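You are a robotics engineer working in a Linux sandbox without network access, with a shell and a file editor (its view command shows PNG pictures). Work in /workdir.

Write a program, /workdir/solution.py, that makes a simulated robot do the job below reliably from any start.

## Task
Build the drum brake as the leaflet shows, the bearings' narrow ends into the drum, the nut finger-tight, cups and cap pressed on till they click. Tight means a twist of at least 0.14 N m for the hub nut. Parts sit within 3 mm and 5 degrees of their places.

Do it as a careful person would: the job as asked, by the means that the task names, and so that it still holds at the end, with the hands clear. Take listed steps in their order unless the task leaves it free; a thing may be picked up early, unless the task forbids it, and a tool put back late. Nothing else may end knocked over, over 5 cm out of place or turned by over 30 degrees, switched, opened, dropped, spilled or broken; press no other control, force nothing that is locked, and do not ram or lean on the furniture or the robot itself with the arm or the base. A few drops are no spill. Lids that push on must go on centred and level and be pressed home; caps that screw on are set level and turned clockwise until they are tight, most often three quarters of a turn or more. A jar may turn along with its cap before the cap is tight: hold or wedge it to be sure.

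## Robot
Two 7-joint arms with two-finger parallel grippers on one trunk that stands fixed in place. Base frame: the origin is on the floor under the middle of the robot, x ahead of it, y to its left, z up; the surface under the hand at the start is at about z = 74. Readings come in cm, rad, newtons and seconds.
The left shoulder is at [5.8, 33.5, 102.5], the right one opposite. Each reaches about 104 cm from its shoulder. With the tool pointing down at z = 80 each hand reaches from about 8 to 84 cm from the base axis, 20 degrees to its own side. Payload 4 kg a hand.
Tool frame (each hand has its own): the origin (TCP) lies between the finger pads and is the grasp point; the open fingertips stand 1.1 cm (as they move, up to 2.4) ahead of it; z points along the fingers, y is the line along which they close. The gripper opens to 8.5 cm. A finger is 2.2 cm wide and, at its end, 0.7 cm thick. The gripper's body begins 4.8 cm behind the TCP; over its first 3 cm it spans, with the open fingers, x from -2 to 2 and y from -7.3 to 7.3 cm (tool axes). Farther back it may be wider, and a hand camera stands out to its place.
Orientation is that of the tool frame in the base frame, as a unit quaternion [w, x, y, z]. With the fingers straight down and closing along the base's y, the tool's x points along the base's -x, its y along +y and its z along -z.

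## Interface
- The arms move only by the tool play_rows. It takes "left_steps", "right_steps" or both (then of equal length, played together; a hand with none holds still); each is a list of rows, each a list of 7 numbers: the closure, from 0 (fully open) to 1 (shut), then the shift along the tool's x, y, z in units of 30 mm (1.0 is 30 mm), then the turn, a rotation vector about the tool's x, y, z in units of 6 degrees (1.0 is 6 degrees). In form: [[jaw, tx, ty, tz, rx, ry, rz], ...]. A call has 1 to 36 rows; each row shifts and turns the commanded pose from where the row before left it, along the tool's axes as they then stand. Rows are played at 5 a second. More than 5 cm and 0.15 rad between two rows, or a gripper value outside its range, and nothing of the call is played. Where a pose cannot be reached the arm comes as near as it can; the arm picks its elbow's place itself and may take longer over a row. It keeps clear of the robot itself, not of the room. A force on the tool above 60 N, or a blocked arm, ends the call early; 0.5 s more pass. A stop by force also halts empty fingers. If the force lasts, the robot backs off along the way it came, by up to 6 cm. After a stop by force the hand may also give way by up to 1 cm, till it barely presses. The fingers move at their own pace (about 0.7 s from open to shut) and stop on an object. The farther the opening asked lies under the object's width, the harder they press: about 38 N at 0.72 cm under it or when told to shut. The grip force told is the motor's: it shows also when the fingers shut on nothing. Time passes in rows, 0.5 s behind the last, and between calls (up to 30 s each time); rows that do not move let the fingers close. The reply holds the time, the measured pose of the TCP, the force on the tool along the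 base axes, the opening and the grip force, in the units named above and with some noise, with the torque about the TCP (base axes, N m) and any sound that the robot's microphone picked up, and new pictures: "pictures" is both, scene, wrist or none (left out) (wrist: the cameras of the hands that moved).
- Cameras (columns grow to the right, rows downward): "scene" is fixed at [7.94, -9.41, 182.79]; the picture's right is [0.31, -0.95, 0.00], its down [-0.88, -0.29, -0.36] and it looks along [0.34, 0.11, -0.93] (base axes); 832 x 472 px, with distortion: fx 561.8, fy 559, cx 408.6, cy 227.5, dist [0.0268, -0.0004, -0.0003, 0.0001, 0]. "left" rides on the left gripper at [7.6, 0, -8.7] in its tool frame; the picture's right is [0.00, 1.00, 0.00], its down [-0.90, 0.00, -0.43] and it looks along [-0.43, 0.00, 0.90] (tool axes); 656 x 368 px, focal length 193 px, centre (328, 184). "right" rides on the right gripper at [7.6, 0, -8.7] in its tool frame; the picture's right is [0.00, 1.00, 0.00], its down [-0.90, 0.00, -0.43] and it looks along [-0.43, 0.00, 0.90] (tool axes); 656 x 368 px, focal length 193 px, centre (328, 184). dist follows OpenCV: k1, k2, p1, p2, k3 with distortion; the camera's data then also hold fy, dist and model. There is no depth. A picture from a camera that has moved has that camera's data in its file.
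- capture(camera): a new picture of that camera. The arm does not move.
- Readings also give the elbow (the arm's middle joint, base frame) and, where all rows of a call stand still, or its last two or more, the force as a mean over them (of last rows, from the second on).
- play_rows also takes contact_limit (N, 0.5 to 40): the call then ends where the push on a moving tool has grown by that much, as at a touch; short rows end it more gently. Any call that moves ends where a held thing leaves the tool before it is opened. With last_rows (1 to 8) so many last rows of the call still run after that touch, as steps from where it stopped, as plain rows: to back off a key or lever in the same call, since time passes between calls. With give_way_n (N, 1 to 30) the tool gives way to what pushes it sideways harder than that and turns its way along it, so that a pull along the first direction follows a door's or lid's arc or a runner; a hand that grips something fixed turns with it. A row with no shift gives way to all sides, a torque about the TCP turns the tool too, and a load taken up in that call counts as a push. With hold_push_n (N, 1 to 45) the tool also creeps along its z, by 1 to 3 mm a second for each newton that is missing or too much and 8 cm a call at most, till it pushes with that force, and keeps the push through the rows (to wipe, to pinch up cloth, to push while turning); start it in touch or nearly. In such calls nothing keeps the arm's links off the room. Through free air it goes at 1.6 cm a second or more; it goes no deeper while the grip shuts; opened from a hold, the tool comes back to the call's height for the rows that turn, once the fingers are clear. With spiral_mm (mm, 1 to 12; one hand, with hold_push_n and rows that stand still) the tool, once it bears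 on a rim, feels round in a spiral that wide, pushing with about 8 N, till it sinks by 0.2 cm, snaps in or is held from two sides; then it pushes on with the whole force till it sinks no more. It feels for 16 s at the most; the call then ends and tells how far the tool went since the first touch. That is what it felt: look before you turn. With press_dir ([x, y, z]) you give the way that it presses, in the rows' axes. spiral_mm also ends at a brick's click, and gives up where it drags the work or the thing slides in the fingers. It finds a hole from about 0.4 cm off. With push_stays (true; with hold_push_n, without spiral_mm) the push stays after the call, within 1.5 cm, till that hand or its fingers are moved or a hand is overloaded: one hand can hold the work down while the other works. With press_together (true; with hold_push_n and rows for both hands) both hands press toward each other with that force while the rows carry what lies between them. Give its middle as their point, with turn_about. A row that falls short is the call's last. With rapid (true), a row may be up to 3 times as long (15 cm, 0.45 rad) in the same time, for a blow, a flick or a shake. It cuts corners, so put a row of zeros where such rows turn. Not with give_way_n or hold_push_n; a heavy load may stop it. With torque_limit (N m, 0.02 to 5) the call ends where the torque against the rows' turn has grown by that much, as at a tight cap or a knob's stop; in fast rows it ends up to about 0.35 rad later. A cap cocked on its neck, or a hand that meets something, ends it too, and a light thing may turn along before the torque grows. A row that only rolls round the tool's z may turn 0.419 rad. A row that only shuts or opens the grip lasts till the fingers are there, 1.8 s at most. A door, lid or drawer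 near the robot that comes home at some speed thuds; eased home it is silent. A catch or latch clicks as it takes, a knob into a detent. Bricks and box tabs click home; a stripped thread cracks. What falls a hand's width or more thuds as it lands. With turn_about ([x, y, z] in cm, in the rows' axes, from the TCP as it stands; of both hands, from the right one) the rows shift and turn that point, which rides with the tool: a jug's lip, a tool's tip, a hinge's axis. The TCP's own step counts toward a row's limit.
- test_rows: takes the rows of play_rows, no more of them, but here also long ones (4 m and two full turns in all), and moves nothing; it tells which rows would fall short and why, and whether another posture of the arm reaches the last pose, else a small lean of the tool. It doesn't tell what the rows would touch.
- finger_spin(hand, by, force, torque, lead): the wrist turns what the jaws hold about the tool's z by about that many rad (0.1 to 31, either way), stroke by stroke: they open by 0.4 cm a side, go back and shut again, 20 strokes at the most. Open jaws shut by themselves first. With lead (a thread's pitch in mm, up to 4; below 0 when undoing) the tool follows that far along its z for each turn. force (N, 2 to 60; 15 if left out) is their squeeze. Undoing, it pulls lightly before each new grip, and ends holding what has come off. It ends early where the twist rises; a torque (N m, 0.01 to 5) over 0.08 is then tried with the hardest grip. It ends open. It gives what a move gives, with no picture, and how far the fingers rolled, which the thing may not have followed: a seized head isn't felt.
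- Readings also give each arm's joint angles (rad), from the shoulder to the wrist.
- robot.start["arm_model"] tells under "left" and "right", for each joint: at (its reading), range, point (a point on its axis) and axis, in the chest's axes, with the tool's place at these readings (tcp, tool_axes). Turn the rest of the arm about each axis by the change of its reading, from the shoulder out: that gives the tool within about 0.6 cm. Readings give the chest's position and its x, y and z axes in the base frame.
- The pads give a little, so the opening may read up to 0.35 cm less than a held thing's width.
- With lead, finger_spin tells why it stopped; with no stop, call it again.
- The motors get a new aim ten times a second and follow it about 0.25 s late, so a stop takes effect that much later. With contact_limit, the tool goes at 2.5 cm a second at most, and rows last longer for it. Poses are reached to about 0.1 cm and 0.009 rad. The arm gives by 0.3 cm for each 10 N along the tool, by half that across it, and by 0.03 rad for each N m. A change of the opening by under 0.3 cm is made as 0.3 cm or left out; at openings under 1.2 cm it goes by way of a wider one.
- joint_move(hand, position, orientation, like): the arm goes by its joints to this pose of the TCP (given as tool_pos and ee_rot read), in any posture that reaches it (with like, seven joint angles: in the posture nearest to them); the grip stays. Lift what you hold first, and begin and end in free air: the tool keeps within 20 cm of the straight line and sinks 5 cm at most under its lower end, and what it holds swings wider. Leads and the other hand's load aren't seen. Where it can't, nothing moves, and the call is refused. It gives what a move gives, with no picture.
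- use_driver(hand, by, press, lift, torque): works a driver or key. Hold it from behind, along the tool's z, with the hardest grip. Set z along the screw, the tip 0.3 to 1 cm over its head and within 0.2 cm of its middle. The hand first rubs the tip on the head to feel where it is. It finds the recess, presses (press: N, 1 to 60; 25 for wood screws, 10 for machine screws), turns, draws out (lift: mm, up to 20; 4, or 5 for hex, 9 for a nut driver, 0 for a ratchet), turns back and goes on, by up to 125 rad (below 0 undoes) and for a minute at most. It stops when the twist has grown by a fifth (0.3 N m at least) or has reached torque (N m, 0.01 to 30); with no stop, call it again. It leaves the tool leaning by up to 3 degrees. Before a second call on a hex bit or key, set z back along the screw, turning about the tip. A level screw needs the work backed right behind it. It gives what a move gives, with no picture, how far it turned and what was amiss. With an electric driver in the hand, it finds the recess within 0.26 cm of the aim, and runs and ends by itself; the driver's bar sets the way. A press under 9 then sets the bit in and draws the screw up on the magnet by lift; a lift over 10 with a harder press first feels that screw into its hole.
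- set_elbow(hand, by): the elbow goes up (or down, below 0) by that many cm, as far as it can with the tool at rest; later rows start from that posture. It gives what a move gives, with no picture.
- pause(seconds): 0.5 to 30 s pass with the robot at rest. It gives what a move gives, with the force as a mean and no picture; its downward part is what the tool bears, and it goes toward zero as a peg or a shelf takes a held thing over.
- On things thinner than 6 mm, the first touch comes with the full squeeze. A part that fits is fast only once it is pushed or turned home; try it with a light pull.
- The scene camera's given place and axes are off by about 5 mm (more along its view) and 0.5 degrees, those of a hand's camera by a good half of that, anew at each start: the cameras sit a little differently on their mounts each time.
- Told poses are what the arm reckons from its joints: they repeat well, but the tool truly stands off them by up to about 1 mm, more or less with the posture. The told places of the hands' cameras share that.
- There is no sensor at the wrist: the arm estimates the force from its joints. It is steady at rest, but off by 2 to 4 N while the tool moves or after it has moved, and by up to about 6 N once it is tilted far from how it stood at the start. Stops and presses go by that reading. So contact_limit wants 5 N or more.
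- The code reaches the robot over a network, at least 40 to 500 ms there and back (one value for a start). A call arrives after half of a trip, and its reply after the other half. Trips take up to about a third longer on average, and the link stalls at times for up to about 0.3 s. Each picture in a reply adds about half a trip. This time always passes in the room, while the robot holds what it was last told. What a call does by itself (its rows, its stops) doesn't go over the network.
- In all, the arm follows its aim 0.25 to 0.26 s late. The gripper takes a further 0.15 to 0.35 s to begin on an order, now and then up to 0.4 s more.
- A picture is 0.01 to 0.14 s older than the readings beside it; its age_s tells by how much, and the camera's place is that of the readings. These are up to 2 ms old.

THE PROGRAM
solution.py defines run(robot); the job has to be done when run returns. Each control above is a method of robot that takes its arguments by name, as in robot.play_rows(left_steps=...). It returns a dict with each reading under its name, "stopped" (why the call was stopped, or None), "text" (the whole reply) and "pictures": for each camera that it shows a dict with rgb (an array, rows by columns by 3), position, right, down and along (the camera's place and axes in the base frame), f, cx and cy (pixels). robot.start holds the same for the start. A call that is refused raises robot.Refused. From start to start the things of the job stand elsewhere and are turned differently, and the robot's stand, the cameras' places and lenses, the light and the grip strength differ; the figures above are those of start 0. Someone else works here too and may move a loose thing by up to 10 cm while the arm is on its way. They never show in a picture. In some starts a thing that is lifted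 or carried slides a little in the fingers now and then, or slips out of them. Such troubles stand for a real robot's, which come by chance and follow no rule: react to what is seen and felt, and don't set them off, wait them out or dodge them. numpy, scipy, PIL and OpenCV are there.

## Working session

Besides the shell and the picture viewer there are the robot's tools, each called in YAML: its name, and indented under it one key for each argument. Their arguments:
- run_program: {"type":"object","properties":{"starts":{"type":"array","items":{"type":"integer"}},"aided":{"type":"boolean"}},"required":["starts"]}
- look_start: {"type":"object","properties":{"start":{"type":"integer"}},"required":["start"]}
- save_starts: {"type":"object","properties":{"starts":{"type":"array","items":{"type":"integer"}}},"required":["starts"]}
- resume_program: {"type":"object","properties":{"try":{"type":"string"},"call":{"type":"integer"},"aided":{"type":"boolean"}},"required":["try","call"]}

Start 0 reads:
time_s: 0.0
left_tool_pos: [41.96, 19.07, 108.2]
left_ee_rot: [0.002, 0.0, 1.0, 0.0]
left_wrist_force: [0.0, 0.0, 0.0]
left_moment: [0.0, 0.0, 0.0]
left_finger_gap: 8.51
left_grip_force: 0.1
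left_joint angles: [-0.422, 0.346, -1.105, 1.52, 0.312, 1.464, 2.45]
left_elbow: [18.2, 39.41, 142.29]
right_tool_pos: [42.52, -17.33, 111.64]
right_ee_rot: [-0.001, -0.001, 1.0, 0.0]
right_wrist_force: [0.0, 0.0, 0.0]
right_moment: [0.0, 0.0, 0.0]
right_finger_gap: 8.51
right_grip_force: 0.1
right_joint angles: [-0.168, 0.281, -0.782, 1.388, 0.195, 1.553, 2.545]
right_elbow: [16.98, -35.62, 143.01]
chest position: [-0.0, -0.01, 102.49]
chest axes: [[1.0, 0.0, 0.0], [0.0, 1.0, 0.0], [0.0, 0.0, 1.0]]
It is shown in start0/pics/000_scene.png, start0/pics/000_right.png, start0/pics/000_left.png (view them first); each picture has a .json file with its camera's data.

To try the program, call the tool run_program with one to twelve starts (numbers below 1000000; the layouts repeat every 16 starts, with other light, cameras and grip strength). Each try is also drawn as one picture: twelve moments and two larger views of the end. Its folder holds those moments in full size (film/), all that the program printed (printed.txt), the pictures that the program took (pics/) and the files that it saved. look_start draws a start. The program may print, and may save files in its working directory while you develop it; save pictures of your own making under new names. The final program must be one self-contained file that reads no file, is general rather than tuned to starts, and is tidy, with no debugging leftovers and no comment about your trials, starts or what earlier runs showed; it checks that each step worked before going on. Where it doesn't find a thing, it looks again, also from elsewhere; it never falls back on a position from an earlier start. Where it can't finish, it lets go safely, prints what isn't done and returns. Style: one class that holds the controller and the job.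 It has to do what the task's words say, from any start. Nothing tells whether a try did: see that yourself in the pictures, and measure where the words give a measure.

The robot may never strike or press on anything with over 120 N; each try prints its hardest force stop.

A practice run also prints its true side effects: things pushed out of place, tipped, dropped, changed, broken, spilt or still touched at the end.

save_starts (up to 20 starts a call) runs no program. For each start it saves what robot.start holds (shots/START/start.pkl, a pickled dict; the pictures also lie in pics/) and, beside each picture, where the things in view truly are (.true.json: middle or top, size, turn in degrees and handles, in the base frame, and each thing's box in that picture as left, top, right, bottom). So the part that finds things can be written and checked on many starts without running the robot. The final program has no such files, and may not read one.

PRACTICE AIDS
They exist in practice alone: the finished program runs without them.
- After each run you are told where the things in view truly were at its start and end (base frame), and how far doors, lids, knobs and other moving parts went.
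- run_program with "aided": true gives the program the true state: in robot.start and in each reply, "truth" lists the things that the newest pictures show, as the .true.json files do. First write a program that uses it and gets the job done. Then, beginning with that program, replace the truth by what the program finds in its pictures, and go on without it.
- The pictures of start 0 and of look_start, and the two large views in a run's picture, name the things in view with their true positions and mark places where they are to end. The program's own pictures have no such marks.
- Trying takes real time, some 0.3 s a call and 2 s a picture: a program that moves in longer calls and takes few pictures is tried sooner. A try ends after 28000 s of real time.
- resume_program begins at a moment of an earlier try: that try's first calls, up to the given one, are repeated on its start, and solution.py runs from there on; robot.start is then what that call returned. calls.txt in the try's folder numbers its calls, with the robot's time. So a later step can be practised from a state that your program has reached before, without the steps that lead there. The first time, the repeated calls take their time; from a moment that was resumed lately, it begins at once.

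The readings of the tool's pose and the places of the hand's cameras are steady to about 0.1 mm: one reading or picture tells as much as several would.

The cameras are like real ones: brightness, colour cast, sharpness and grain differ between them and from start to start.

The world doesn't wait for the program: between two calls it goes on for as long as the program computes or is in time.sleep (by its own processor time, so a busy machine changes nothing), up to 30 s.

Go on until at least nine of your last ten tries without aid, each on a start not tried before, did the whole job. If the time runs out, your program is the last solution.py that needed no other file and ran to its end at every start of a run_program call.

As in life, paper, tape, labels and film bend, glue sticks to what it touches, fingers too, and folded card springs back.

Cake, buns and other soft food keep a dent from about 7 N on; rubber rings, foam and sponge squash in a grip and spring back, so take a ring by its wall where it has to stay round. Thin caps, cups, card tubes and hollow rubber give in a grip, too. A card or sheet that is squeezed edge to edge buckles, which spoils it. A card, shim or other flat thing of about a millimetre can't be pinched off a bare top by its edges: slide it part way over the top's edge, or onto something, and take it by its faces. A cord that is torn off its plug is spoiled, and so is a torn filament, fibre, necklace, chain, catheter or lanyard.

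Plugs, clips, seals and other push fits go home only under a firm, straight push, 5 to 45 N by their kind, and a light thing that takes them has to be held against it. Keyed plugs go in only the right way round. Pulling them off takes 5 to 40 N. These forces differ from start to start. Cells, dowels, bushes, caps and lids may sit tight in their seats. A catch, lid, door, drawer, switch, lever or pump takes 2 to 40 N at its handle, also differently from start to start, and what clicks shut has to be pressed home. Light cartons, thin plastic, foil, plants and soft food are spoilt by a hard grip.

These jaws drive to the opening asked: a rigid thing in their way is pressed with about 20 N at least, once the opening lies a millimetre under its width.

```bash
cd /workdir; ls -laR . | head -50; cat start0/pics/*.json; nproc; free -g; python3 -V
```

```text
.:
total 16
drwxr-xr-x  4 agent agent 4096 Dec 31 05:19 .
drwxr-xr-x 22 root  root  4096 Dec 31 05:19 ..
drwxr-xr-x  2 agent agent 4096 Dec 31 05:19 pics
drwxr-xr-x  3 agent agent 4096 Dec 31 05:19 start0

./pics:
total 8
drwxr-xr-x 2 agent agent 4096 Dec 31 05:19 .
drwxr-xr-x 4 agent agent 4096 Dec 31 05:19 ..

./start0:
total 12
drwxr-xr-x 3 agent agent 4096 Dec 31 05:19 .
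drwxr-xr-x 4 agent agent 4096 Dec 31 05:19 ..
drwxr-xr-x 2 agent agent 4096 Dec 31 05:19 pics

./start0/pics:
total 1316
drwxr-xr-x 2 agent agent   4096 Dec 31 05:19 .
drwxr-xr-x 3 agent agent   4096 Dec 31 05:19 ..
-rw-r--r-- 1 agent agent    190 Jan  1  1970 000_left.json
-rw-r--r-- 1 agent agent 353220 Jan  1  1970 000_left.png
-rw-r--r-- 1 agent agent    193 Jan  1  1970 000_right.json
-rw-r--r-- 1 agent agent 354831 Jan  1  1970 000_right.png
-rw-r--r-- 1 agent agent    274 Jan  1  1970 000_scene.json
-rw-r--r-- 1 agent agent 611078 Jan  1  1970 000_scene.png
{"position": [34.2, 18.98, 116.92], "right": [0.0006, 1.0, 0.0005], "down": [0.903, -0.0008, 0.4298], "along": [0.4298, 0.0002, -0.903], "f": 192.7, "cx": 328.0, "cy": 184.0, "age_s": 0.028}{"position": [34.9, -17.38, 120.3], "right": [-0.0014, 1.0, -0.0002], "down": [0.9047, 0.0013, 0.4261], "along": [0.4261, 0.0004, -0.9047], "f": 192.7, "cx": 328.0, "cy": 184.0, "age_s": 0.028}{"position": [7.94, -9.41, 182.79], "right": [0.3133, -0.9497, 0.0], "down": [-0.8849, -0.2919, -0.3629], "along": [0.3446, 0.1137, -0.9318], "f": 561.8, "cx": 408.6, "cy": 227.5, "fy": 559.0, "dist": [0.0268, -0.0004, -0.0003, 0.0001, 0], "model": "radial", "age_s": 0.074}2
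               total        used        free      shared  buff/cache   available
Mem:               3           0           3           0           0           3
Swap:              0           0           0
Python 3.13.15
```

View /workdir/start0/pics/000_scene.png

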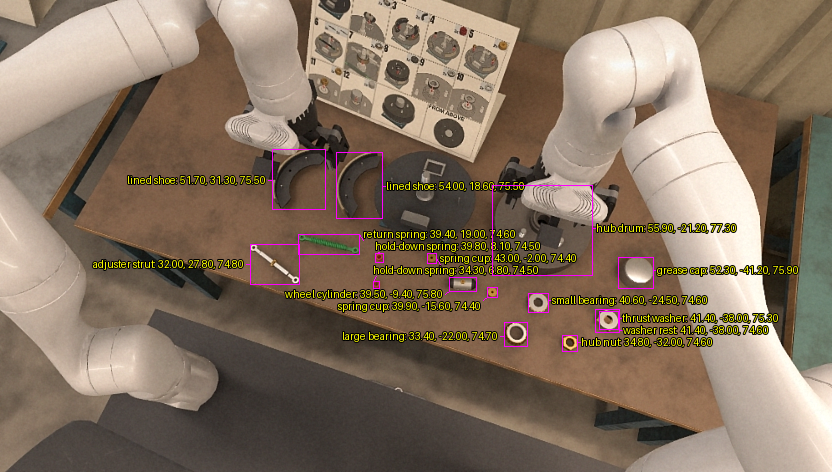

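View /workdir/start0/pics/000_right.png

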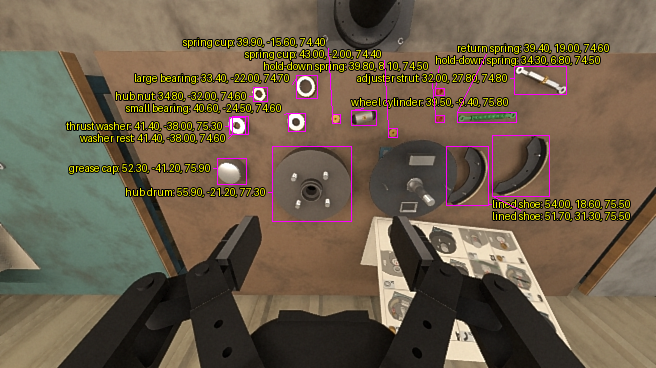

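View /workdir/start0/pics/000_left.png

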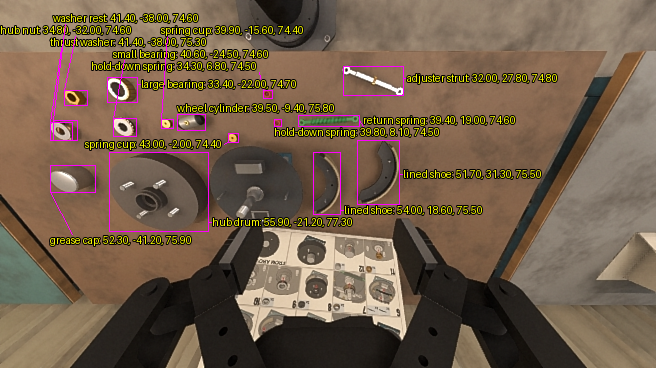

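save_starts:
  starts: [0,1,2,3,4,5,6,7,8,9,10,11,12,13,14,15]

```text
shots/0: start.pkl, pics/000_scene.true.json, pics/000_right.true.json, pics/000_left.true.json
shots/1: start.pkl, pics/000_scene.true.json, pics/000_right.true.json, pics/000_left.true.json
shots/2: start.pkl, pics/000_scene.true.json, pics/000_right.true.json, pics/000_left.true.json
shots/3: start.pkl, pics/000_scene.true.json, pics/000_right.true.json, pics/000_left.true.json
shots/4: start.pkl, pics/000_scene.true.json, pics/000_right.true.json, pics/000_left.true.json
shots/5: start.pkl, pics/000_scene.true.json, pics/000_right.true.json, pics/000_left.true.json
shots/6: start.pkl, pics/000_scene.true.json, pics/000_right.true.json, pics/000_left.true.json
shots/7: start.pkl, pics/000_scene.true.json, pics/000_right.true.json, pics/000_left.true.json
shots/8: start.pkl, pics/000_scene.true.json, pics/000_right.true.json, pics/000_left.true.json
shots/9: start.pkl, pics/000_scene.true.json, pics/000_right.true.json, pics/000_left.true.json
shots/10: start.pkl, pics/000_scene.true.json, pics/000_right.true.json, pics/000_left.true.json
shots/11: start.pkl, pics/000_scene.true.json, pics/000_right.true.json, pics/000_left.true.json
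shots/12: start.pkl, pics/000_scene.true.json, pics/000_right.true.json, pics/000_left.true.json
shots/13: start.pkl, pics/000_scene.true.json, pics/000_right.true.json, pics/000_left.true.json
shots/14: start.pkl, pics/000_scene.true.json, pics/000_right.true.json, pics/000_left.true.json
shots/15: start.pkl, pics/000_scene.true.json, pics/000_right.true.json, pics/000_left.true.json
```

```bash
cd /workdir; ls -R shots/0; cat shots/0/pics/000_scene.true.json; python3 -c "
import pickle
d=pickle.load(open('shots/0/start.pkl','rb'))
for k,v in d.items():
    if k!='pictures': print(k,repr(v))
for k,v in d['pictures'].items(): print(k,{a:(b if a!='rgb' else b.shape) for a,b in v.items()})
"; pip list 2>/dev/null
```

```text
shots/0:
pics
start.pkl

shots/0/pics:
000_left.json
000_left.png
000_left.true.json
000_right.json
000_right.png
000_right.true.json
000_scene.json
000_scene.png
000_scene.true.json
{"time_s": 0.0, "things": [{"name": "wheel cylinder", "centre": [39.5, -9.4, 75.8], "size": [5.3, 2.3, 3.6], "yaw": -76.0, "tilt": 0, "foot_top_z": [74.0, 77.6], "box": [449, 277, 476, 291]}, {"name": "lined shoe", "centre": [54.0, 18.6, 75.5], "size": [6.1, 15.6, 3.0], "yaw": 86.0, "tilt": 0, "foot_top_z": [74.0, 77.0], "box": [336, 152, 382, 218]}, {"name": "hold-down spring", "centre": [39.8, 8.1, 74.5], "size": [1.4, 1.3, 1.1], "yaw": -81.0, "tilt": 0, "foot_top_z": [74.0, 75.1], "box": [375, 253, 383, 262]}, {"name": "lined shoe", "centre": [51.7, 31.3, 75.5], "size": [6.1, 15.6, 3.0], "yaw": 73.0, "tilt": 0, "foot_top_z": [74.0, 77.0], "box": [272, 149, 325, 209]}, {"name": "hold-down spring", "centre": [34.3, 6.8, 74.5], "size": [1.4, 1.3, 1.1], "yaw": -65.0, "tilt": 0, "foot_top_z": [74.0, 75.1], "box": [373, 281, 379, 288]}, {"name": "adjuster strut", "centre":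 [32.0, 27.8, 74.8], "size": [12.8, 1.6, 1.6], "yaw": -109.0, "tilt": 0, "foot_top_z": [74.0, 75.6], "box": [250, 244, 299, 284]}, {"name": "return spring", "centre": [39.4, 19.0, 74.6], "size": [12.8, 1.4, 1.2], "yaw": -86.0, "tilt": 0, "foot_top_z": [74.0, 75.2], "box": [298, 234, 359, 254]}, {"name": "large bearing", "centre": [33.4, -22.0, 74.7], "size": [4.6, 4.6, 1.5], "yaw": -86.0, "tilt": 0, "foot_top_z": [74.0, 75.5], "box": [504, 322, 527, 346]}, {"name": "hub drum", "centre": [55.9, -21.2, 77.3], "size": [19.3, 19.3, 6.7], "yaw": -87.0, "tilt": 0, "foot_top_z": [74.0, 80.7], "box": [492, 185, 592, 275]}, {"name": "small bearing", "centre": [40.6, -24.5, 74.6], "size": [4.0, 4.0, 1.3], "yaw": -88.0, "tilt": 0, "foot_top_z": [74.0, 75.3], "box": [528, 293, 548, 312]}, {"name": "thrust washer", "centre": [41.4, -38.0, 75.3], "size": [3.6, 3.4, 0.3], "yaw": -117.0, "tilt": 0, "foot_top_z": [75.2, 75.5], "box": [599, 311, 618, 329]}, {"name": "spring cup", "centre": [43.0, -2.0, 74.4], "size": [1.8, 1.8, 0.8], "yaw": -60.0, "tilt": 0, "foot_top_z": [74.0, 74.8], "box": [427, 253, 436, 263]}, {"name": "spring cup", "centre": [39.9, -15.6, 74.4], "size": [1.8, 1.8, 0.8], "yaw": -88.0, "tilt": 0, "foot_top_z": [74.0, 74.8], "box": [487, 287, 497, 297]}, {"name": "hub nut", "centre": [34.8, -32.0, 74.6], "size": [2.4, 2.8, 1.3], "yaw": -75.0, "tilt": 0, "foot_top_z": [74.0, 75.3], "box": [562, 335, 577, 351]}, {"name": "grease cap", "centre": [52.3, -41.2, 75.9], "size": [5.5, 5.5, 3.8], "yaw": -101.0, "tilt": 0, "foot_top_z": [74.0, 77.8], "box": [618, 257, 653, 288]}, {"name": "washer rest", "centre": [41.4, -38.0, 74.6], "size": [3.2, 3.0, 1.2], "yaw": -117.0, "tilt": 0, "foot_top_z": [74.0, 75.2], "box": [595, 309, 619, 332]}]}stopped None
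text 'time_s: 0.0\nleft_tool_pos: [41.96, 19.07, 108.2]\nleft_ee_rot: [0.002, 0.0, 1.0, 0.0]\nleft_wrist_force: [0.0, 0.0, 0.0]\nleft_moment: [0.0, 0.0, 0.0]\nleft_finger_gap: 8.51\nleft_grip_force: 0.1\nleft_joint angles: [-0.422, 0.346, -1.105, 1.52, 0.312, 1.464, 2.45]\nleft_elbow: [18.2, 39.41, 142.29]\nright_tool_pos: [42.52, -17.33, 111.64]\nright_ee_rot: [-0.001, -0.001, 1.0, 0.0]\nright_wrist_force: [0.0, 0.0, 0.0]\nright_moment: [0.0, 0.0, 0.0]\nright_finger_gap: 8.51\nright_grip_force: 0.1\nright_joint angles: [-0.168, 0.281, -0.782, 1.388, 0.195, 1.553, 2.545]\nright_elbow: [16.98, -35.62, 143.01]\nchest position: [-0.0, -0.01, 102.49]\nchest axes: [[1.0, 0.0, 0.0], [0.0, 1.0, 0.0], [0.0, 0.0, 1.0]]'
time_s 0.0
left_tool_pos [41.96, 19.07, 108.2]
left_ee_rot [0.002, 0.0, 1.0, 0.0]
left_wrist_force [0.0, 0.0, 0.0]
left_moment [0.0, 0.0, 0.0]
left_finger_gap 8.51
left_grip_force 0.1
left_joint angles [-0.422, 0.346, -1.105, 1.52, 0.312, 1.464, 2.45]
left_elbow [18.2, 39.41, 142.29]
right_tool_pos [42.52, -17.33, 111.64]
right_ee_rot [-0.001, -0.001, 1.0, 0.0]
right_wrist_force [0.0, 0.0, 0.0]
right_moment [0.0, 0.0, 0.0]
right_finger_gap 8.51
right_grip_force 0.1
right_joint angles [-0.168, 0.281, -0.782, 1.388, 0.195, 1.553, 2.545]
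right_elbow [16.98, -35.62, 143.01]
chest position [-0.0, -0.01, 102.49]
chest axes [[1.0, 0.0, 0.0], [0.0, 1.0, 0.0], [0.0, 0.0, 1.0]]
arm_model {'left': {'at': [-0.42307, 0.34575, -1.10462, 1.52071, 0.31172, 1.46416, 2.45114], 'range': [[-3.05433, 3.05433], [-2.19911, 2.19911], [-3.05433, 3.05433], [0.03491, 2.53073], [-3.05433, 3.05433], [-2.04204, 2.04204], [-3.05433, 3.05433]], 'point': [[6.0, 33.0, -12.84], [5.78, 33.49, 0.0], [12.02, 37.0, 19.79], [18.15, 39.44, 39.78], [33.76, 25.77, 37.78], [41.87, 19.04, 36.67], [41.91, 19.04, 19.93]], 'axis': [[0.0, 0.0, -1.0], [-0.4105, 0.9119, 0.0], [0.3091, 0.1391, 0.9408], [0.5819, 0.7548, -0.3028], [0.7668, -0.6332, -0.105], [0.6369, 0.7709, 0.0023], [0.0026, 0.0008, -1.0]], 'slides': [False, False, False, False, False, False, False], 'tcp': [41.94, 19.06, 5.72], 'tool_axes': [[-1.0, 0.0001, -0.0026], [0.0001, 1.0, 0.0008], [0.0026, 0.0008, -1.0]]}, 'right': {'at': [-0.16755, 0.28152, -0.78208, 1.38701, 0.196, 1.55387, 2.54521], 'range': [[-3.05433, 3.05433], [-2.19911, 2.19911], [-3.05433, 3.05433], [0.03491, 2.53073], [-3.05433, 3.05433], [-2.04204, 2.04204], [-3.05433, 3.05433]], 'point': [[6.0, -33.0, -12.84], [5.91, -33.53, 0.0], [11.57, -35.13, 20.21], [16.98, -35.59, 40.55], [33.85, -23.34, 40.29], [42.59, -17.36, 40.1], [42.56, -17.35, 23.35]], 'axis': [[0.0, 0.0, 1.0], [0.1668, 0.986, 0.0], [-0.2738, 0.0463, -0.9607], [-0.5492, 0.8124, 0.1957], [-0.8263, -0.5629, 0.0182], [-0.563, 0.8264, 0.001], [0.0016, -0.0001, 1.0]], 'slides': [False, False, False, False, False, False, False], 'tcp': [42.53, -17.34, 9.15], 'tool_axes': [[-1.0, -0.0016, 0.0016], [-0.0016, 1.0, 0.0001], [-0.0016, 0.0001, -1.0]]}}
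scene {'position': array([  7.94,  -9.41, 182.79]), 'right': array([ 0.3133, -0.9497,  0.    ]), 'down': array([-0.8849, -0.2919, -0.3629]), 'along': array([ 0.3446,  0.1137, -0.9318]), 'f': 561.8, 'cx': 408.6, 'cy': 227.5, 'fy': 559.0, 'dist': array([ 0.0268, -0.0004, -0.0003,  0.0001,  0.    ]), 'model': 'radial', 'age_s': 0.074, 'rgb': (472, 832, 3)}
right {'position': array([ 34.9 , -17.38, 120.3 ]), 'right': array([-1.4e-03,  1.0e+00, -2.0e-04]), 'down': array([0.9047, 0.0013, 0.4261]), 'along': array([ 4.261e-01,  4.000e-04, -9.047e-01]), 'f': 192.7, 'cx': 328.0, 'cy': 184.0, 'age_s': 0.028, 'rgb': (368, 656, 3)}
left {'position': array([ 34.2 ,  18.98, 116.92]), 'right': array([6.e-04, 1.e+00, 5.e-04]), 'down': array([ 9.030e-01, -8.000e-04,  4.298e-01]), 'along': array([ 4.298e-01,  2.000e-04, -9.030e-01]), 'f': 192.7, 'cx': 328.0, 'cy': 184.0, 'age_s': 0.028, 'rgb': (368, 656, 3)}
```

```bash
cd /workdir; mkdir -p v; python3 -c "
import pickle,numpy as np
from PIL import Image
for g in range(2):
    ims=[pickle.load(open(f'shots/{s}/start.pkl','rb'))['pictures']['scene']['rgb'] for s in range(8*g,8*g+8)]
    Image.fromarray(np.vstack([np.hstack(ims[i:i+2]) for i in range(0,8,2)])).save(f'v/scenes{g}.png')
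import json
for s in range(16):
    d=pickle.load(open(f'shots/{s}/start.pkl','rb'))
    print(s,d['left_tool_pos'],d['right_tool_pos'],d['chest position'],d['pictures']['scene']['position'],d['pictures']['scene']['f'],d['pictures']['left']['f'],d['pictures']['right']['f'],d['pictures']['scene']['rgb'].shape,d['pictures']['left']['rgb'].shape)
for s in range(16):
    print(s)
    T={}
    for c in ['scene']:
        for t in json.load(open(f'shots/{s}/pics/000_{c}.true.json'))['things']:
            if s<4: print('  ',t['name'],t['centre'],t['size'],t['yaw'],t['tilt'])
"
```

```text
0 [41.96, 19.07, 108.2] [42.52, -17.33, 111.64] [-0.0, -0.01, 102.49] [  7.94  -9.41 182.79] 561.8 192.7 192.7 (472, 832, 3) (368, 656, 3)
1 [41.71, 19.48, 109.53] [43.06, -16.25, 106.58] [0.02, -0.01, 102.48] [  0.45  20.13 220.34] 652.0 192.7 192.7 (472, 832, 3) (368, 656, 3)
2 [41.22, 20.44, 114.15] [37.14, -5.91, 113.66] [-0.0, 0.0, 102.48] [  9.51  69.37 154.78] 610.7 192.7 192.7 (472, 832, 3) (368, 656, 3)
3 [41.69, 19.44, 110.61] [43.16, -15.83, 107.34] [0.0, 0.01, 102.49] [ 20.64 -58.98 169.94] 586.1 192.7 192.7 (472, 832, 3) (368, 656, 3)
4 [41.83, 19.1, 108.98] [42.81, -16.95, 110.77] [0.0, -0.01, 102.48] [  7.59  -2.95 181.78] 547.9 192.7 192.7 (472, 832, 3) (368, 656, 3)
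5 [41.92, 18.93, 107.62] [44.66, -10.92, 111.78] [0.0, 0.01, 102.48] [ 18.34  12.47 185.06] 590.5 192.7 192.7 (472, 832, 3) (368, 656, 3)
6 [44.38, 31.38, 110.18] [43.83, -13.77, 112.83] [-0.0, 0.0, 102.49] [ 19.01  10.9  183.15] 469.7 192.7 192.7 (472, 832, 3) (368, 656, 3)
7 [42.71, 16.99, 110.17] [42.14, -18.39, 113.48] [0.01, -0.02, 102.47] [ -4.14   3.97 213.57] 652.0 192.7 192.7 (472, 832, 3) (368, 656, 3)
8 [46.38, 28.31, 107.64] [37.09, -6.1, 116.92] [-0.0, -0.02, 102.49] [ 34.57  83.25 141.78] 559.5 192.7 192.7 (472, 832, 3) (368, 656, 3)
9 [42.43, 17.8, 112.87] [35.56, -12.11, 114.63] [0.02, -0.0, 102.48] [ 11.18 -70.31 159.65] 532.9 192.7 192.7 (472, 832, 3) (368, 656, 3)
10 [41.67, 19.31, 108.03] [43.1, -16.16, 113.03] [-0.01, -0.01, 102.49] [ 14.21  -0.78 186.75] 562.0 192.7 192.7 (472, 832, 3) (368, 656, 3)
11 [37.79, 26.17, 116.82] [44.33, -12.21, 112.98] [-0.01, -0.02, 102.48] [ 10.71   1.77 187.96] 563.9 192.7 192.7 (472, 832, 3) (368, 656, 3)
12 [41.85, 19.06, 112.34] [42.79, -16.92, 114.42] [0.01, -0.01, 102.49] [  6.45   5.68 221.84] 652.0 192.7 192.7 (472, 832, 3) (368, 656, 3)
13 [42.05, 18.6, 106.77] [42.83, -16.49, 113.76] [-0.01, -0.0, 102.48] [ 10.39  -3.78 182.86] 622.4 192.7 192.7 (472, 832, 3) (368, 656, 3)
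14 [48.08, 25.26, 106.49] [44.3, -12.36, 109.76] [0.0, -0.02, 102.47] [ 22.76   4.89 187.25] 572.0 192.7 192.7 (472, 832, 3) (368, 656, 3)
15 [48.47, 24.55, 107.02] [42.75, -16.89, 108.72] [-0.01, 0.01, 102.49] [  5.55  -7.   185.33] 549.4 192.7 192.7 (472, 832, 3) (368, 656, 3)
0
   wheel cylinder [39.5, -9.4, 75.8] [5.3, 2.3, 3.6] -76.0 0
   lined shoe [54.0, 18.6, 75.5] [6.1, 15.6, 3.0] 86.0 0
   hold-down spring [39.8, 8.1, 74.5] [1.4, 1.3, 1.1] -81.0 0
   lined shoe [51.7, 31.3, 75.5] [6.1, 15.6, 3.0] 73.0 0
   hold-down spring [34.3, 6.8, 74.5] [1.4, 1.3, 1.1] -65.0 0
   adjuster strut [32.0, 27.8, 74.8] [12.8, 1.6, 1.6] -109.0 0
   return spring [39.4, 19.0, 74.6] [12.8, 1.4, 1.2] -86.0 0
   large bearing [33.4, -22.0, 74.7] [4.6, 4.6, 1.5] -86.0 0
   hub drum [55.9, -21.2, 77.3] [19.3, 19.3, 6.7] -87.0 0
   small bearing [40.6, -24.5, 74.6] [4.0, 4.0, 1.3] -88.0 0
   thrust washer [41.4, -38.0, 75.3] [3.6, 3.4, 0.3] -117.0 0
   spring cup [43.0, -2.0, 74.4] [1.8, 1.8, 0.8] -60.0 0
   spring cup [39.9, -15.6, 74.4] [1.8, 1.8, 0.8] -88.0 0
   hub nut [34.8, -32.0, 74.6] [2.4, 2.8, 1.3] -75.0 0
   grease cap [52.3, -41.2, 75.9] [5.5, 5.5, 3.8] -101.0 0
   washer rest [41.4, -38.0, 74.6] [3.2, 3.0, 1.2] -117.0 0
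1
   wheel cylinder [30.6, -11.4, 75.8] [5.3, 2.3, 3.6] -92.0 0
   lined shoe [50.7, 18.7, 75.5] [6.1, 15.6, 3.0] 121.0 0
   hold-down spring [40.1, 17.2, 74.5] [1.4, 1.3, 1.1] -85.0 0
   lined shoe [67.6, 31.9, 75.5] [6.1, 15.6, 3.0] 78.0 0
   hold-down spring [42.6, 7.7, 74.5] [1.4, 1.3, 1.1] -122.0 0
   adjuster strut [33.5, 20.4, 74.8] [12.8, 1.6, 1.6] -83.0 0
   return spring [47.3, 35.6, 74.6] [12.8, 1.4, 1.2] -90.0 0
   large bearing [33.8, -21.2, 74.7] [4.6, 4.6, 1.5] -98.0 0
   hub drum [49.9, -17.3, 77.3] [19.3, 19.3, 6.7] -98.0 0
   small bearing [35.1, -29.4, 74.6] [4.0, 4.0, 1.3] -86.0 0
   thrust washer [50.2, -36.0, 75.3] [3.6, 3.4, 0.3] -89.0 0
   spring cup [39.0, 7.0, 74.4] [1.8, 1.8, 0.8] -86.0 0
   spring cup [37.3, 0.9, 74.4] [1.8, 1.8, 0.8] -123.0 0
   hub nut [45.0, -35.0, 74.6] [2.4, 2.8, 1.3] -125.0 0
   grease cap [60.7, -40.5, 75.9] [5.5, 5.5, 3.8] -61.0 0
   washer rest [50.2, -36.0, 74.6] [3.2, 3.0, 1.2] -89.0 0
2
   wheel cylinder [30.8, -12.2, 75.8] [5.3, 2.3, 3.6] -83.0 0
   lined shoe [60.2, 15.6, 75.5] [6.1, 15.6, 3.0] 85.0 0
   hold-down spring [44.0, 11.4, 74.5] [1.4, 1.3, 1.1] -55.0 0
   lined shoe [52.8, 28.4, 75.5] [6.1, 15.6, 3.0] 59.0 0
   hold-down spring [34.1, 9.3, 74.5] [1.4, 1.3, 1.1] -123.0 0
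   adjuster strut [31.3, 26.4, 74.8] [12.8, 1.6, 1.6] -99.0 0
   return spring [39.2, 29.7, 74.6] [12.8, 1.4, 1.2] -78.0 0
   large bearing [38.4, -21.5, 74.7] [4.6, 4.6, 1.5] -60.0 0
   hub drum [54.3, -17.0, 77.3] [19.3, 19.3, 6.7] -96.0 0
   small bearing [31.4, -19.2, 74.6] [4.0, 4.0, 1.3] -95.0 0
   thrust washer [39.9, -41.5, 75.3] [3.6, 3.4, 0.3] -65.0 0
   spring cup [41.1, 2.9, 74.4] [1.8, 1.8, 0.8] -120.0 0
   spring cup [40.5, 8.8, 74.4] [1.8, 1.8, 0.8] -83.0 0
   hub nut [38.9, -31.7, 74.6] [2.4, 2.8, 1.3] -112.0 0
   grease cap [64.6, -40.9, 75.9] [5.5, 5.5, 3.8] -112.0 0
3
   wheel cylinder [41.4, -19.8, 75.8] [5.3, 2.3, 3.6] -58.0 0
   lined shoe [64.8, 21.0, 75.5] [6.1, 15.6, 3.0] 83.0 0
   hold-down spring [36.1, 2.7, 74.5] [1.4, 1.3, 1.1] -81.0 0
   lined shoe [52.6, 33.4, 75.5] [6.1, 15.6, 3.0] 106.0 0
   hold-down spring [31.9, -5.6, 74.5] [1.4, 1.3, 1.1] -88.0 0
   adjuster strut [35.0, 24.7, 74.8] [12.8, 1.6, 1.6] -84.0 0
   return spring [39.6, 16.0, 74.6] [12.8, 1.4, 1.2] -97.0 0
   large bearing [41.3, -28.5, 74.7] [4.6, 4.6, 1.5] -103.0 0
   hub drum [62.2, -20.5, 77.3] [19.3, 19.3, 6.7] -85.0 0
   small bearing [34.2, -26.5, 74.6] [4.0, 4.0, 1.3] -90.0 0
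   thrust washer [50.7, -35.0, 75.3] [3.6, 3.4, 0.3] -66.0 0
   spring cup [39.3, -13.6, 74.4] [1.8, 1.8, 0.8] -93.0 0
   spring cup [43.9, -7.3, 74.4] [1.8, 1.8, 0.8] -66.0 0
   hub nut [37.2, -34.5, 74.6] [2.4, 2.8, 1.3] -117.0 0
   grease cap [67.8, -37.4, 75.9] [5.5, 5.5, 3.8] -83.0 0
   washer rest [50.7, -35.0, 74.6] [3.2, 3.0, 1.2] -66.0 0
4
5
6
7
8
9
10
11
12
13
14
15
```

View /workdir/v/scenes0.png

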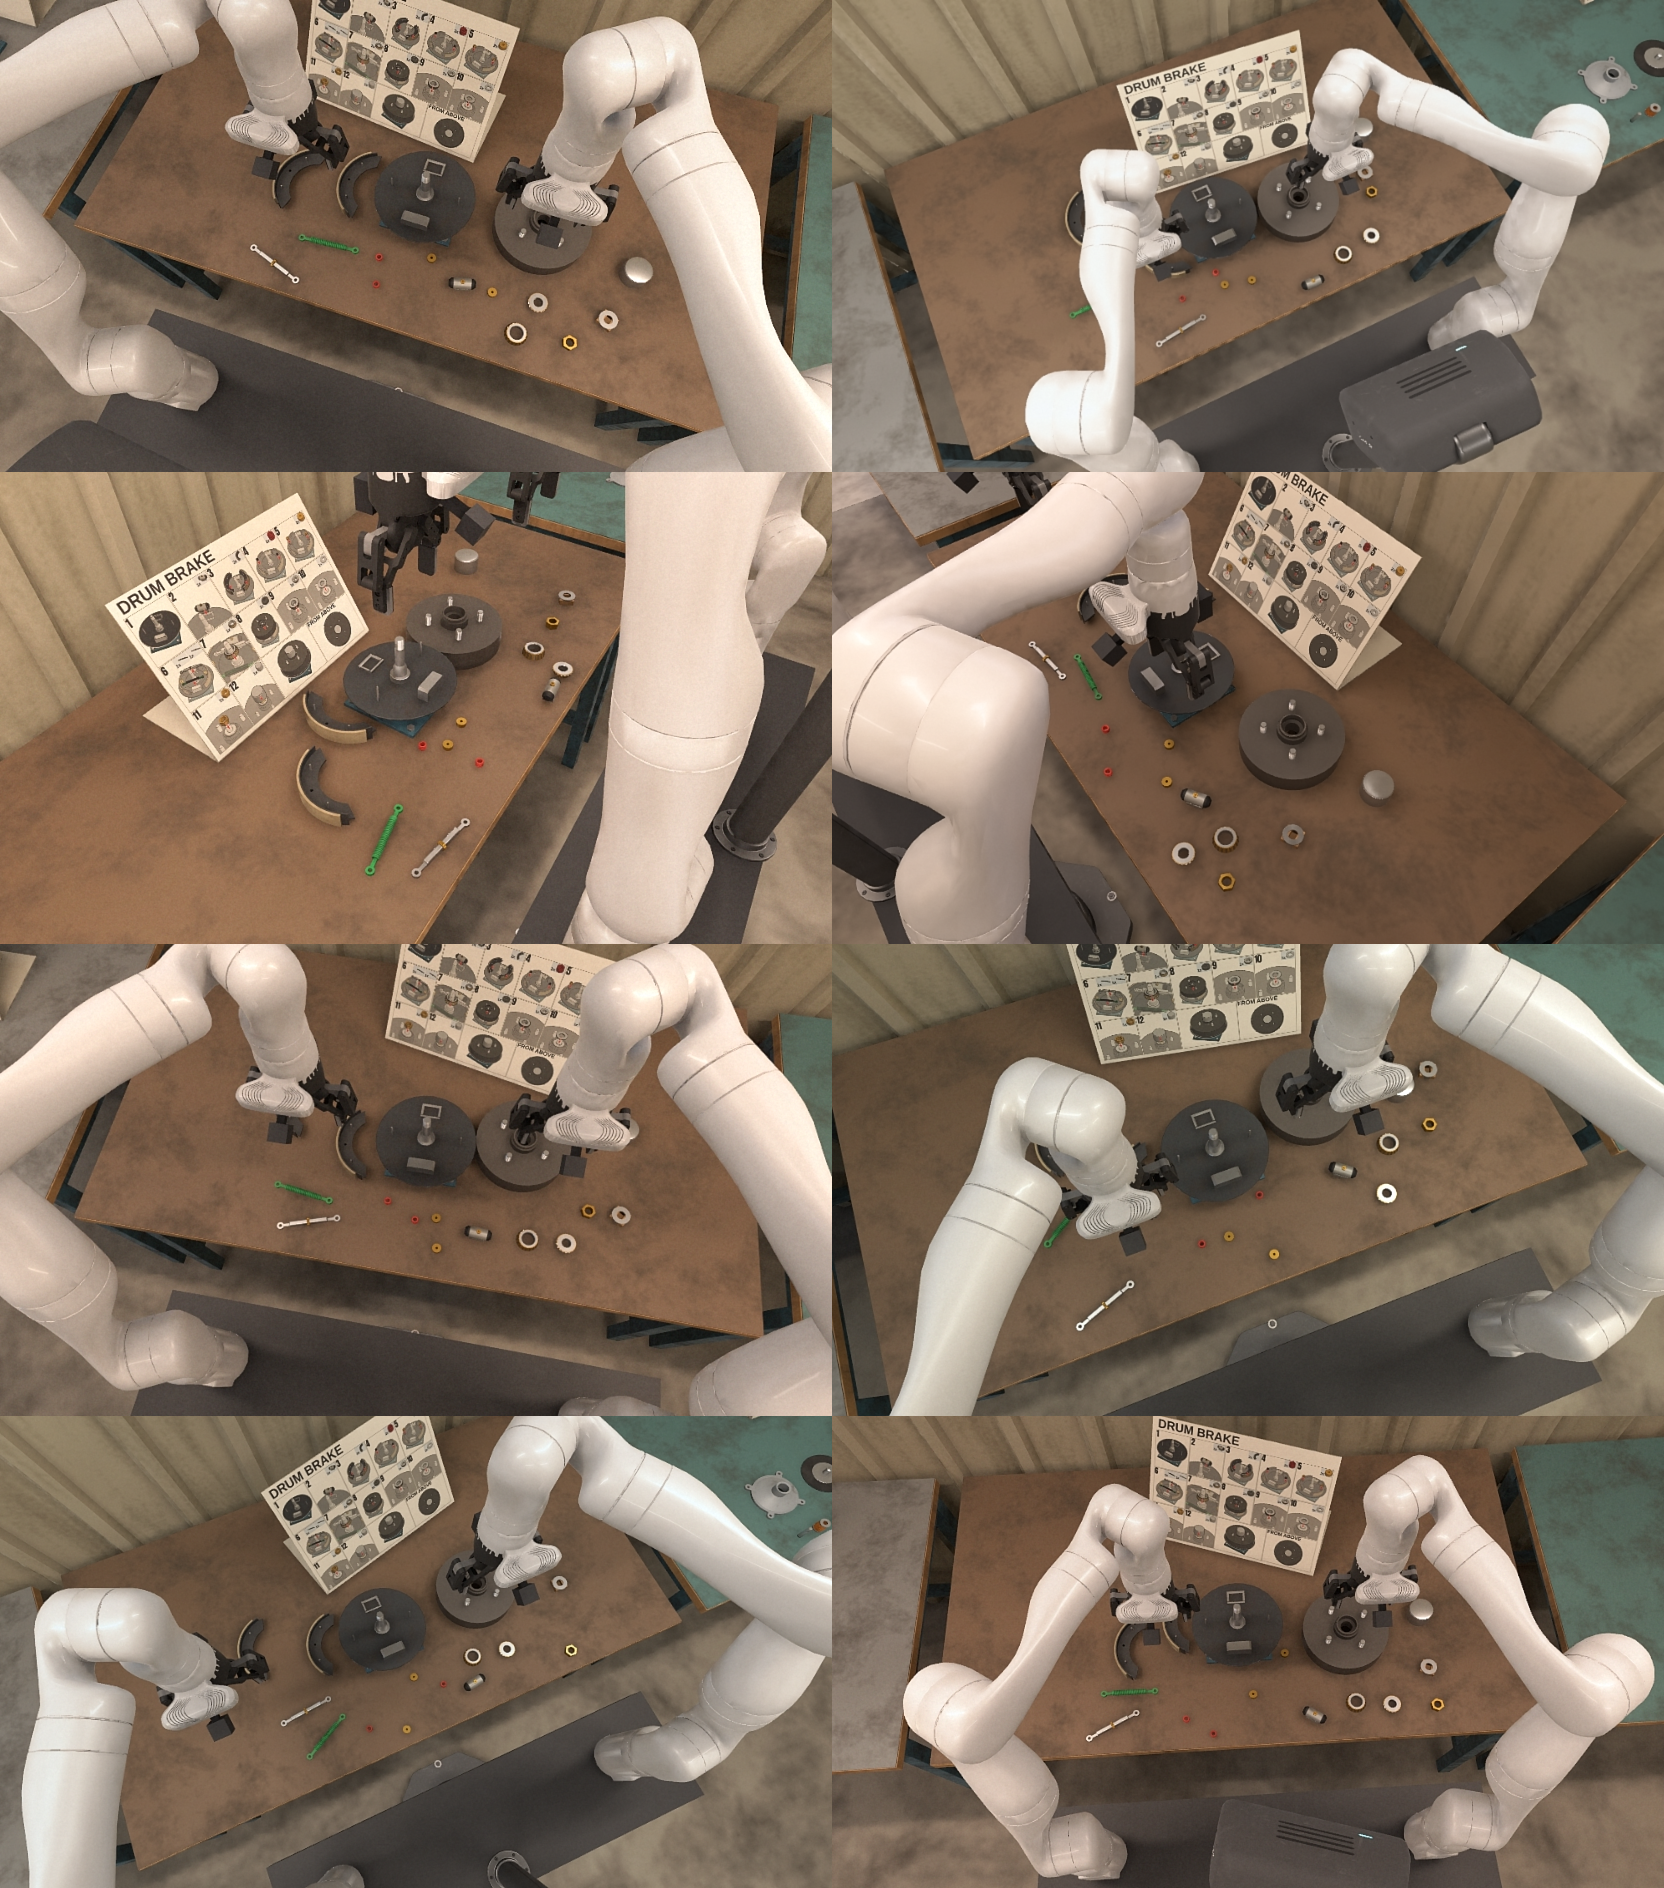

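View /workdir/v/scenes1.png

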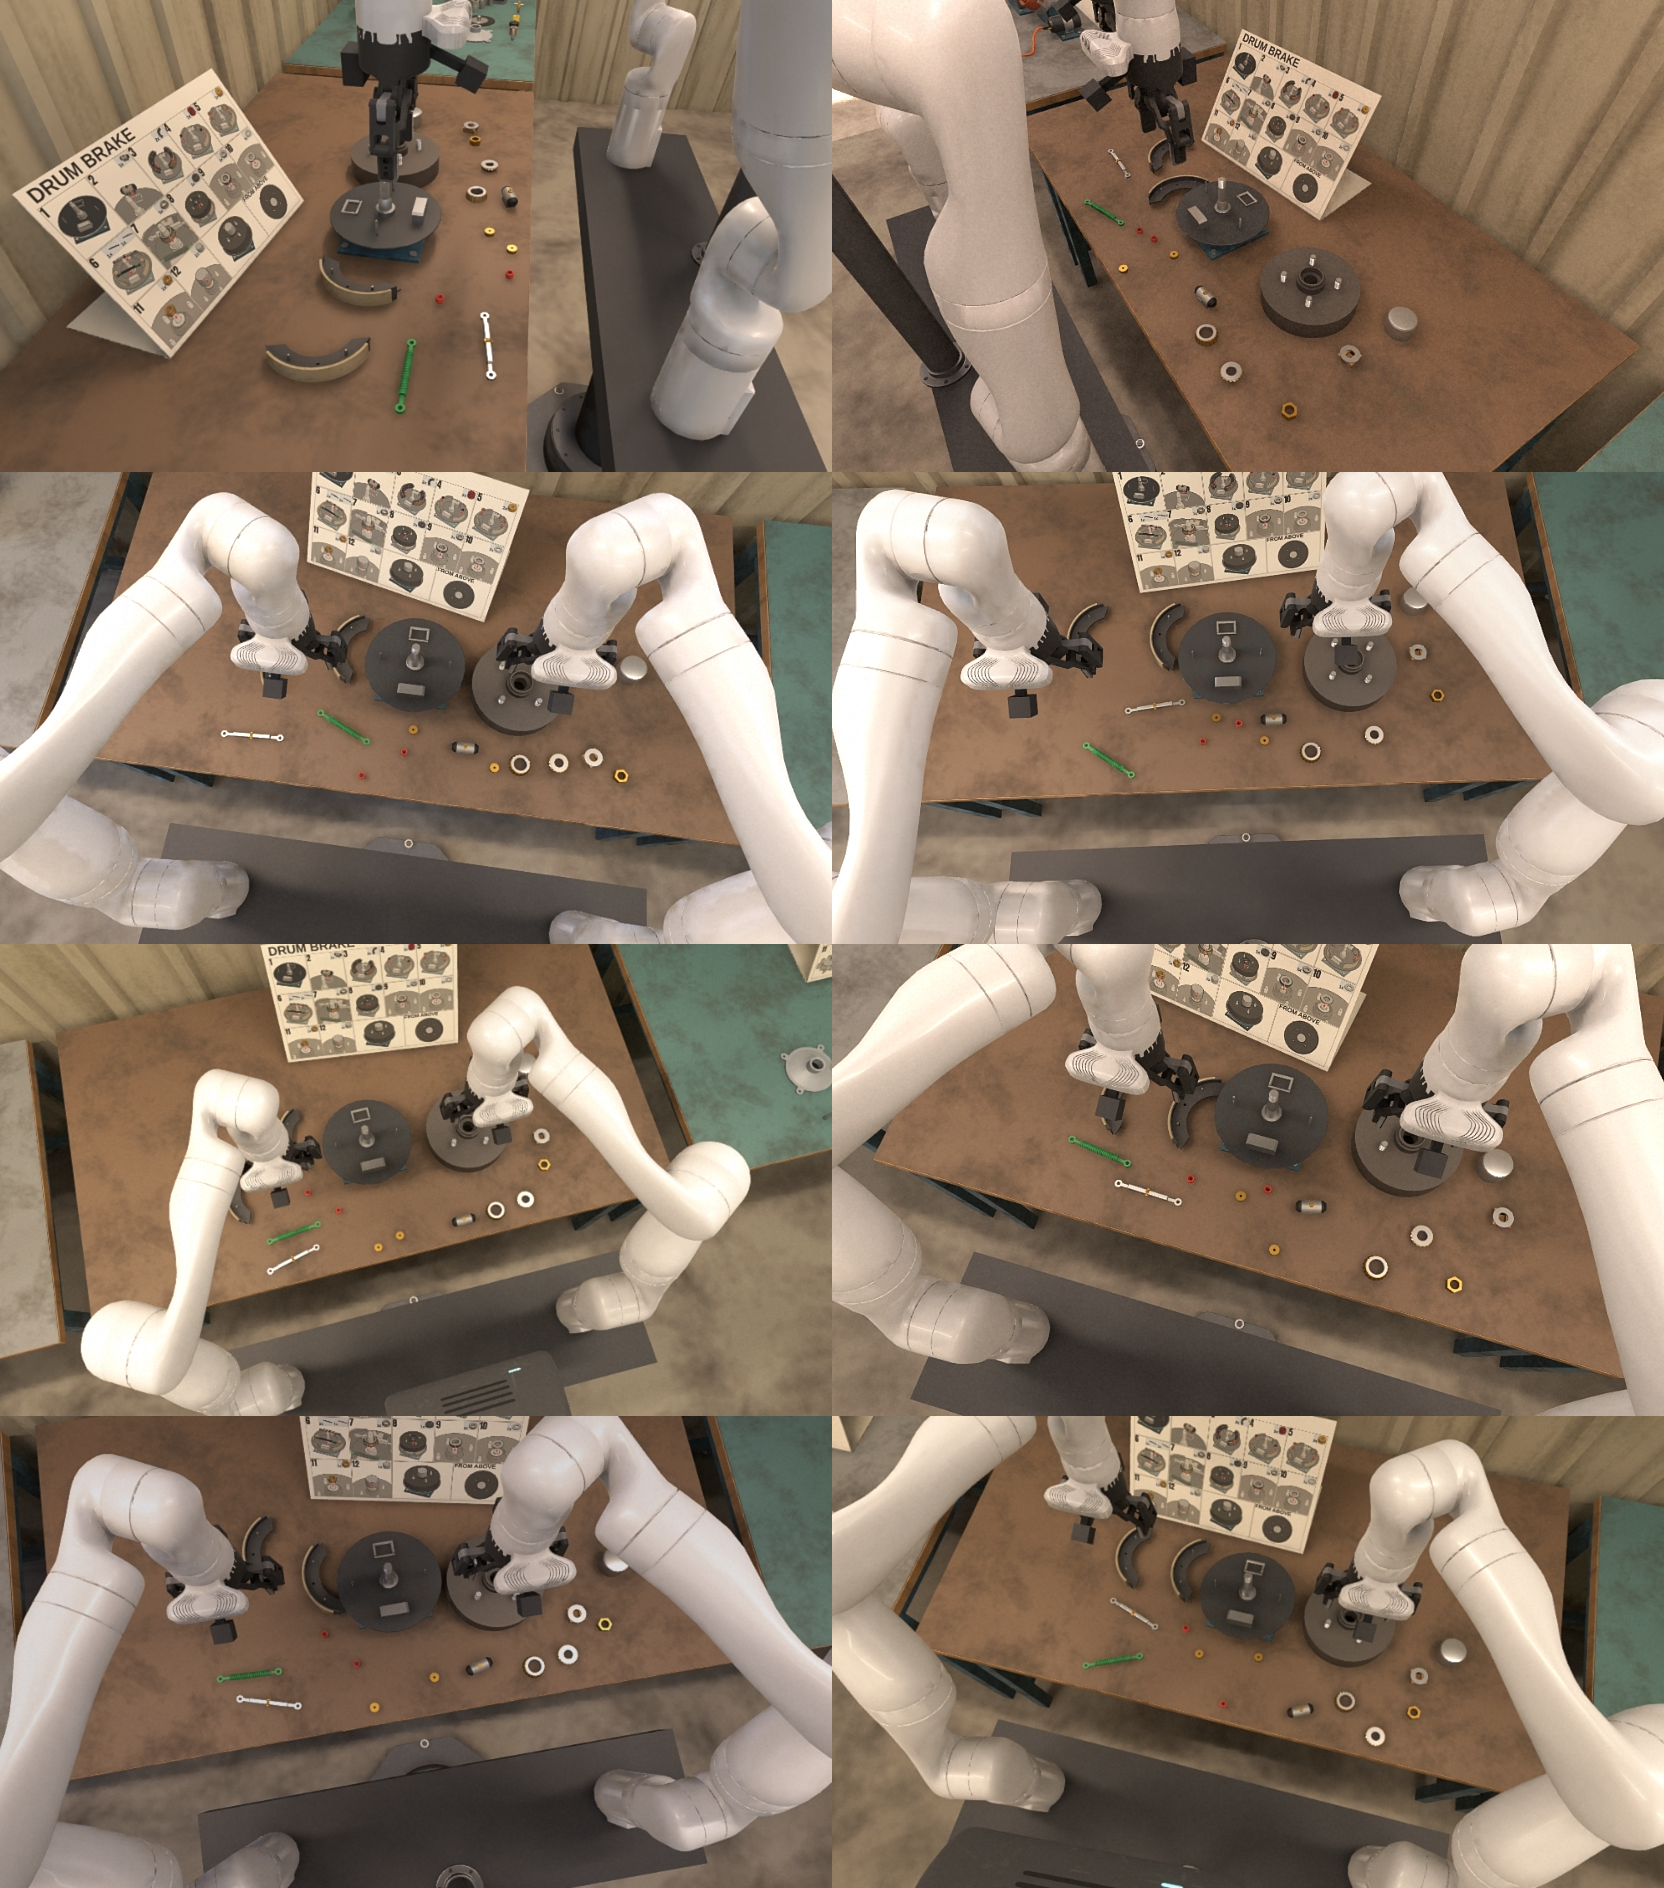

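```bash
cd /workdir; cat > geo.py <<'E'
import numpy as np, cv2, pickle, json
from PIL import Image
def ray(c,uv):
    uv=np.atleast_2d(np.array(uv,float))
    if 'dist' in c:
        K=np.array([[c['f'],0,c['cx']],[0,c.get('fy',c['f']),c['cy']],[0,0,1]])
        n=cv2.undistortPoints(uv[:,None,:],K,np.array(c['dist'],float))[:,0]
    else: n=(uv-[c['cx'],c['cy']])/c['f']
    return n[:,:1]*np.array(c['right'])+n[:,1:]*np.array(c['down'])+np.array(c['along'])
def onz(c,uv,z):
    d=ray(c,uv);p=np.array(c['position']);return p+d*((z-p[2])/d[:,2:])
def tri(obs):
    A=np.zeros((3,3));b=np.zeros(3)
    for c,uv in obs:
        d=ray(c,uv)[0];d/=np.linalg.norm(d);M=np.eye(3)-np.outer(d,d);A+=M;b+=M@np.array(c['position'])
    return np.linalg.solve(A,b)
def proj(c,P):
    P=np.array(P,float)-np.array(c['position'])
    z=P@np.array(c['along']);x=P@np.array(c['right'])/z;y=P@np.array(c['down'])/z
    if 'dist' in c:
        k1,k2,p1,p2,k3=c['dist'];r=x*x+y*y;s=1+k1*r+k2*r*r+k3*r**3
        x,y=x*s+2*p1*x*y+p2*(r+2*x*x),y*s+p1*(r+2*y*y)+2*p2*x*y
    return np.stack([c['cx']+c['f']*x,c['cy']+c.get('fy',c['f'])*y],-1)
E
python3 -c "
from geo import *
np.set_printoptions(precision=2,suppress=True)
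p=pickle.load(open('shots/0/start.pkl','rb'))['pictures']
print(onz(p['scene'],[(306,103),(471,161),(505,97)],74))
print(onz(p['right'],[(375,217),(517,233)],74))
print(tri([(p['scene'],(425,175)),(p['right'],(428,200)),(p['left'],(240,206))]))
print(tri([(p['scene'],(433,168)),(p['right'],(408,208)),(p['left'],(262,213))]))
print(tri([(p['scene'],(396,71)),(p['right'],(482,266)),(p['left'],(312,282))]))
Image.fromarray(p['scene']['rgb'][0:260,290:540]).resize((1250,1300),Image.LANCZOS).save('v/a.png')
"
```

```text
[[69.82 35.53 74.  ]
 [67.26 -4.15 74.  ]
 [85.53 -6.96 74.  ]]
[[67.22 -3.77 74.  ]
 [72.96 39.67 74.  ]]
[54.07  2.65 86.58]
[60.98  2.93 78.08]
[70.71 15.6  89.9 ]
```

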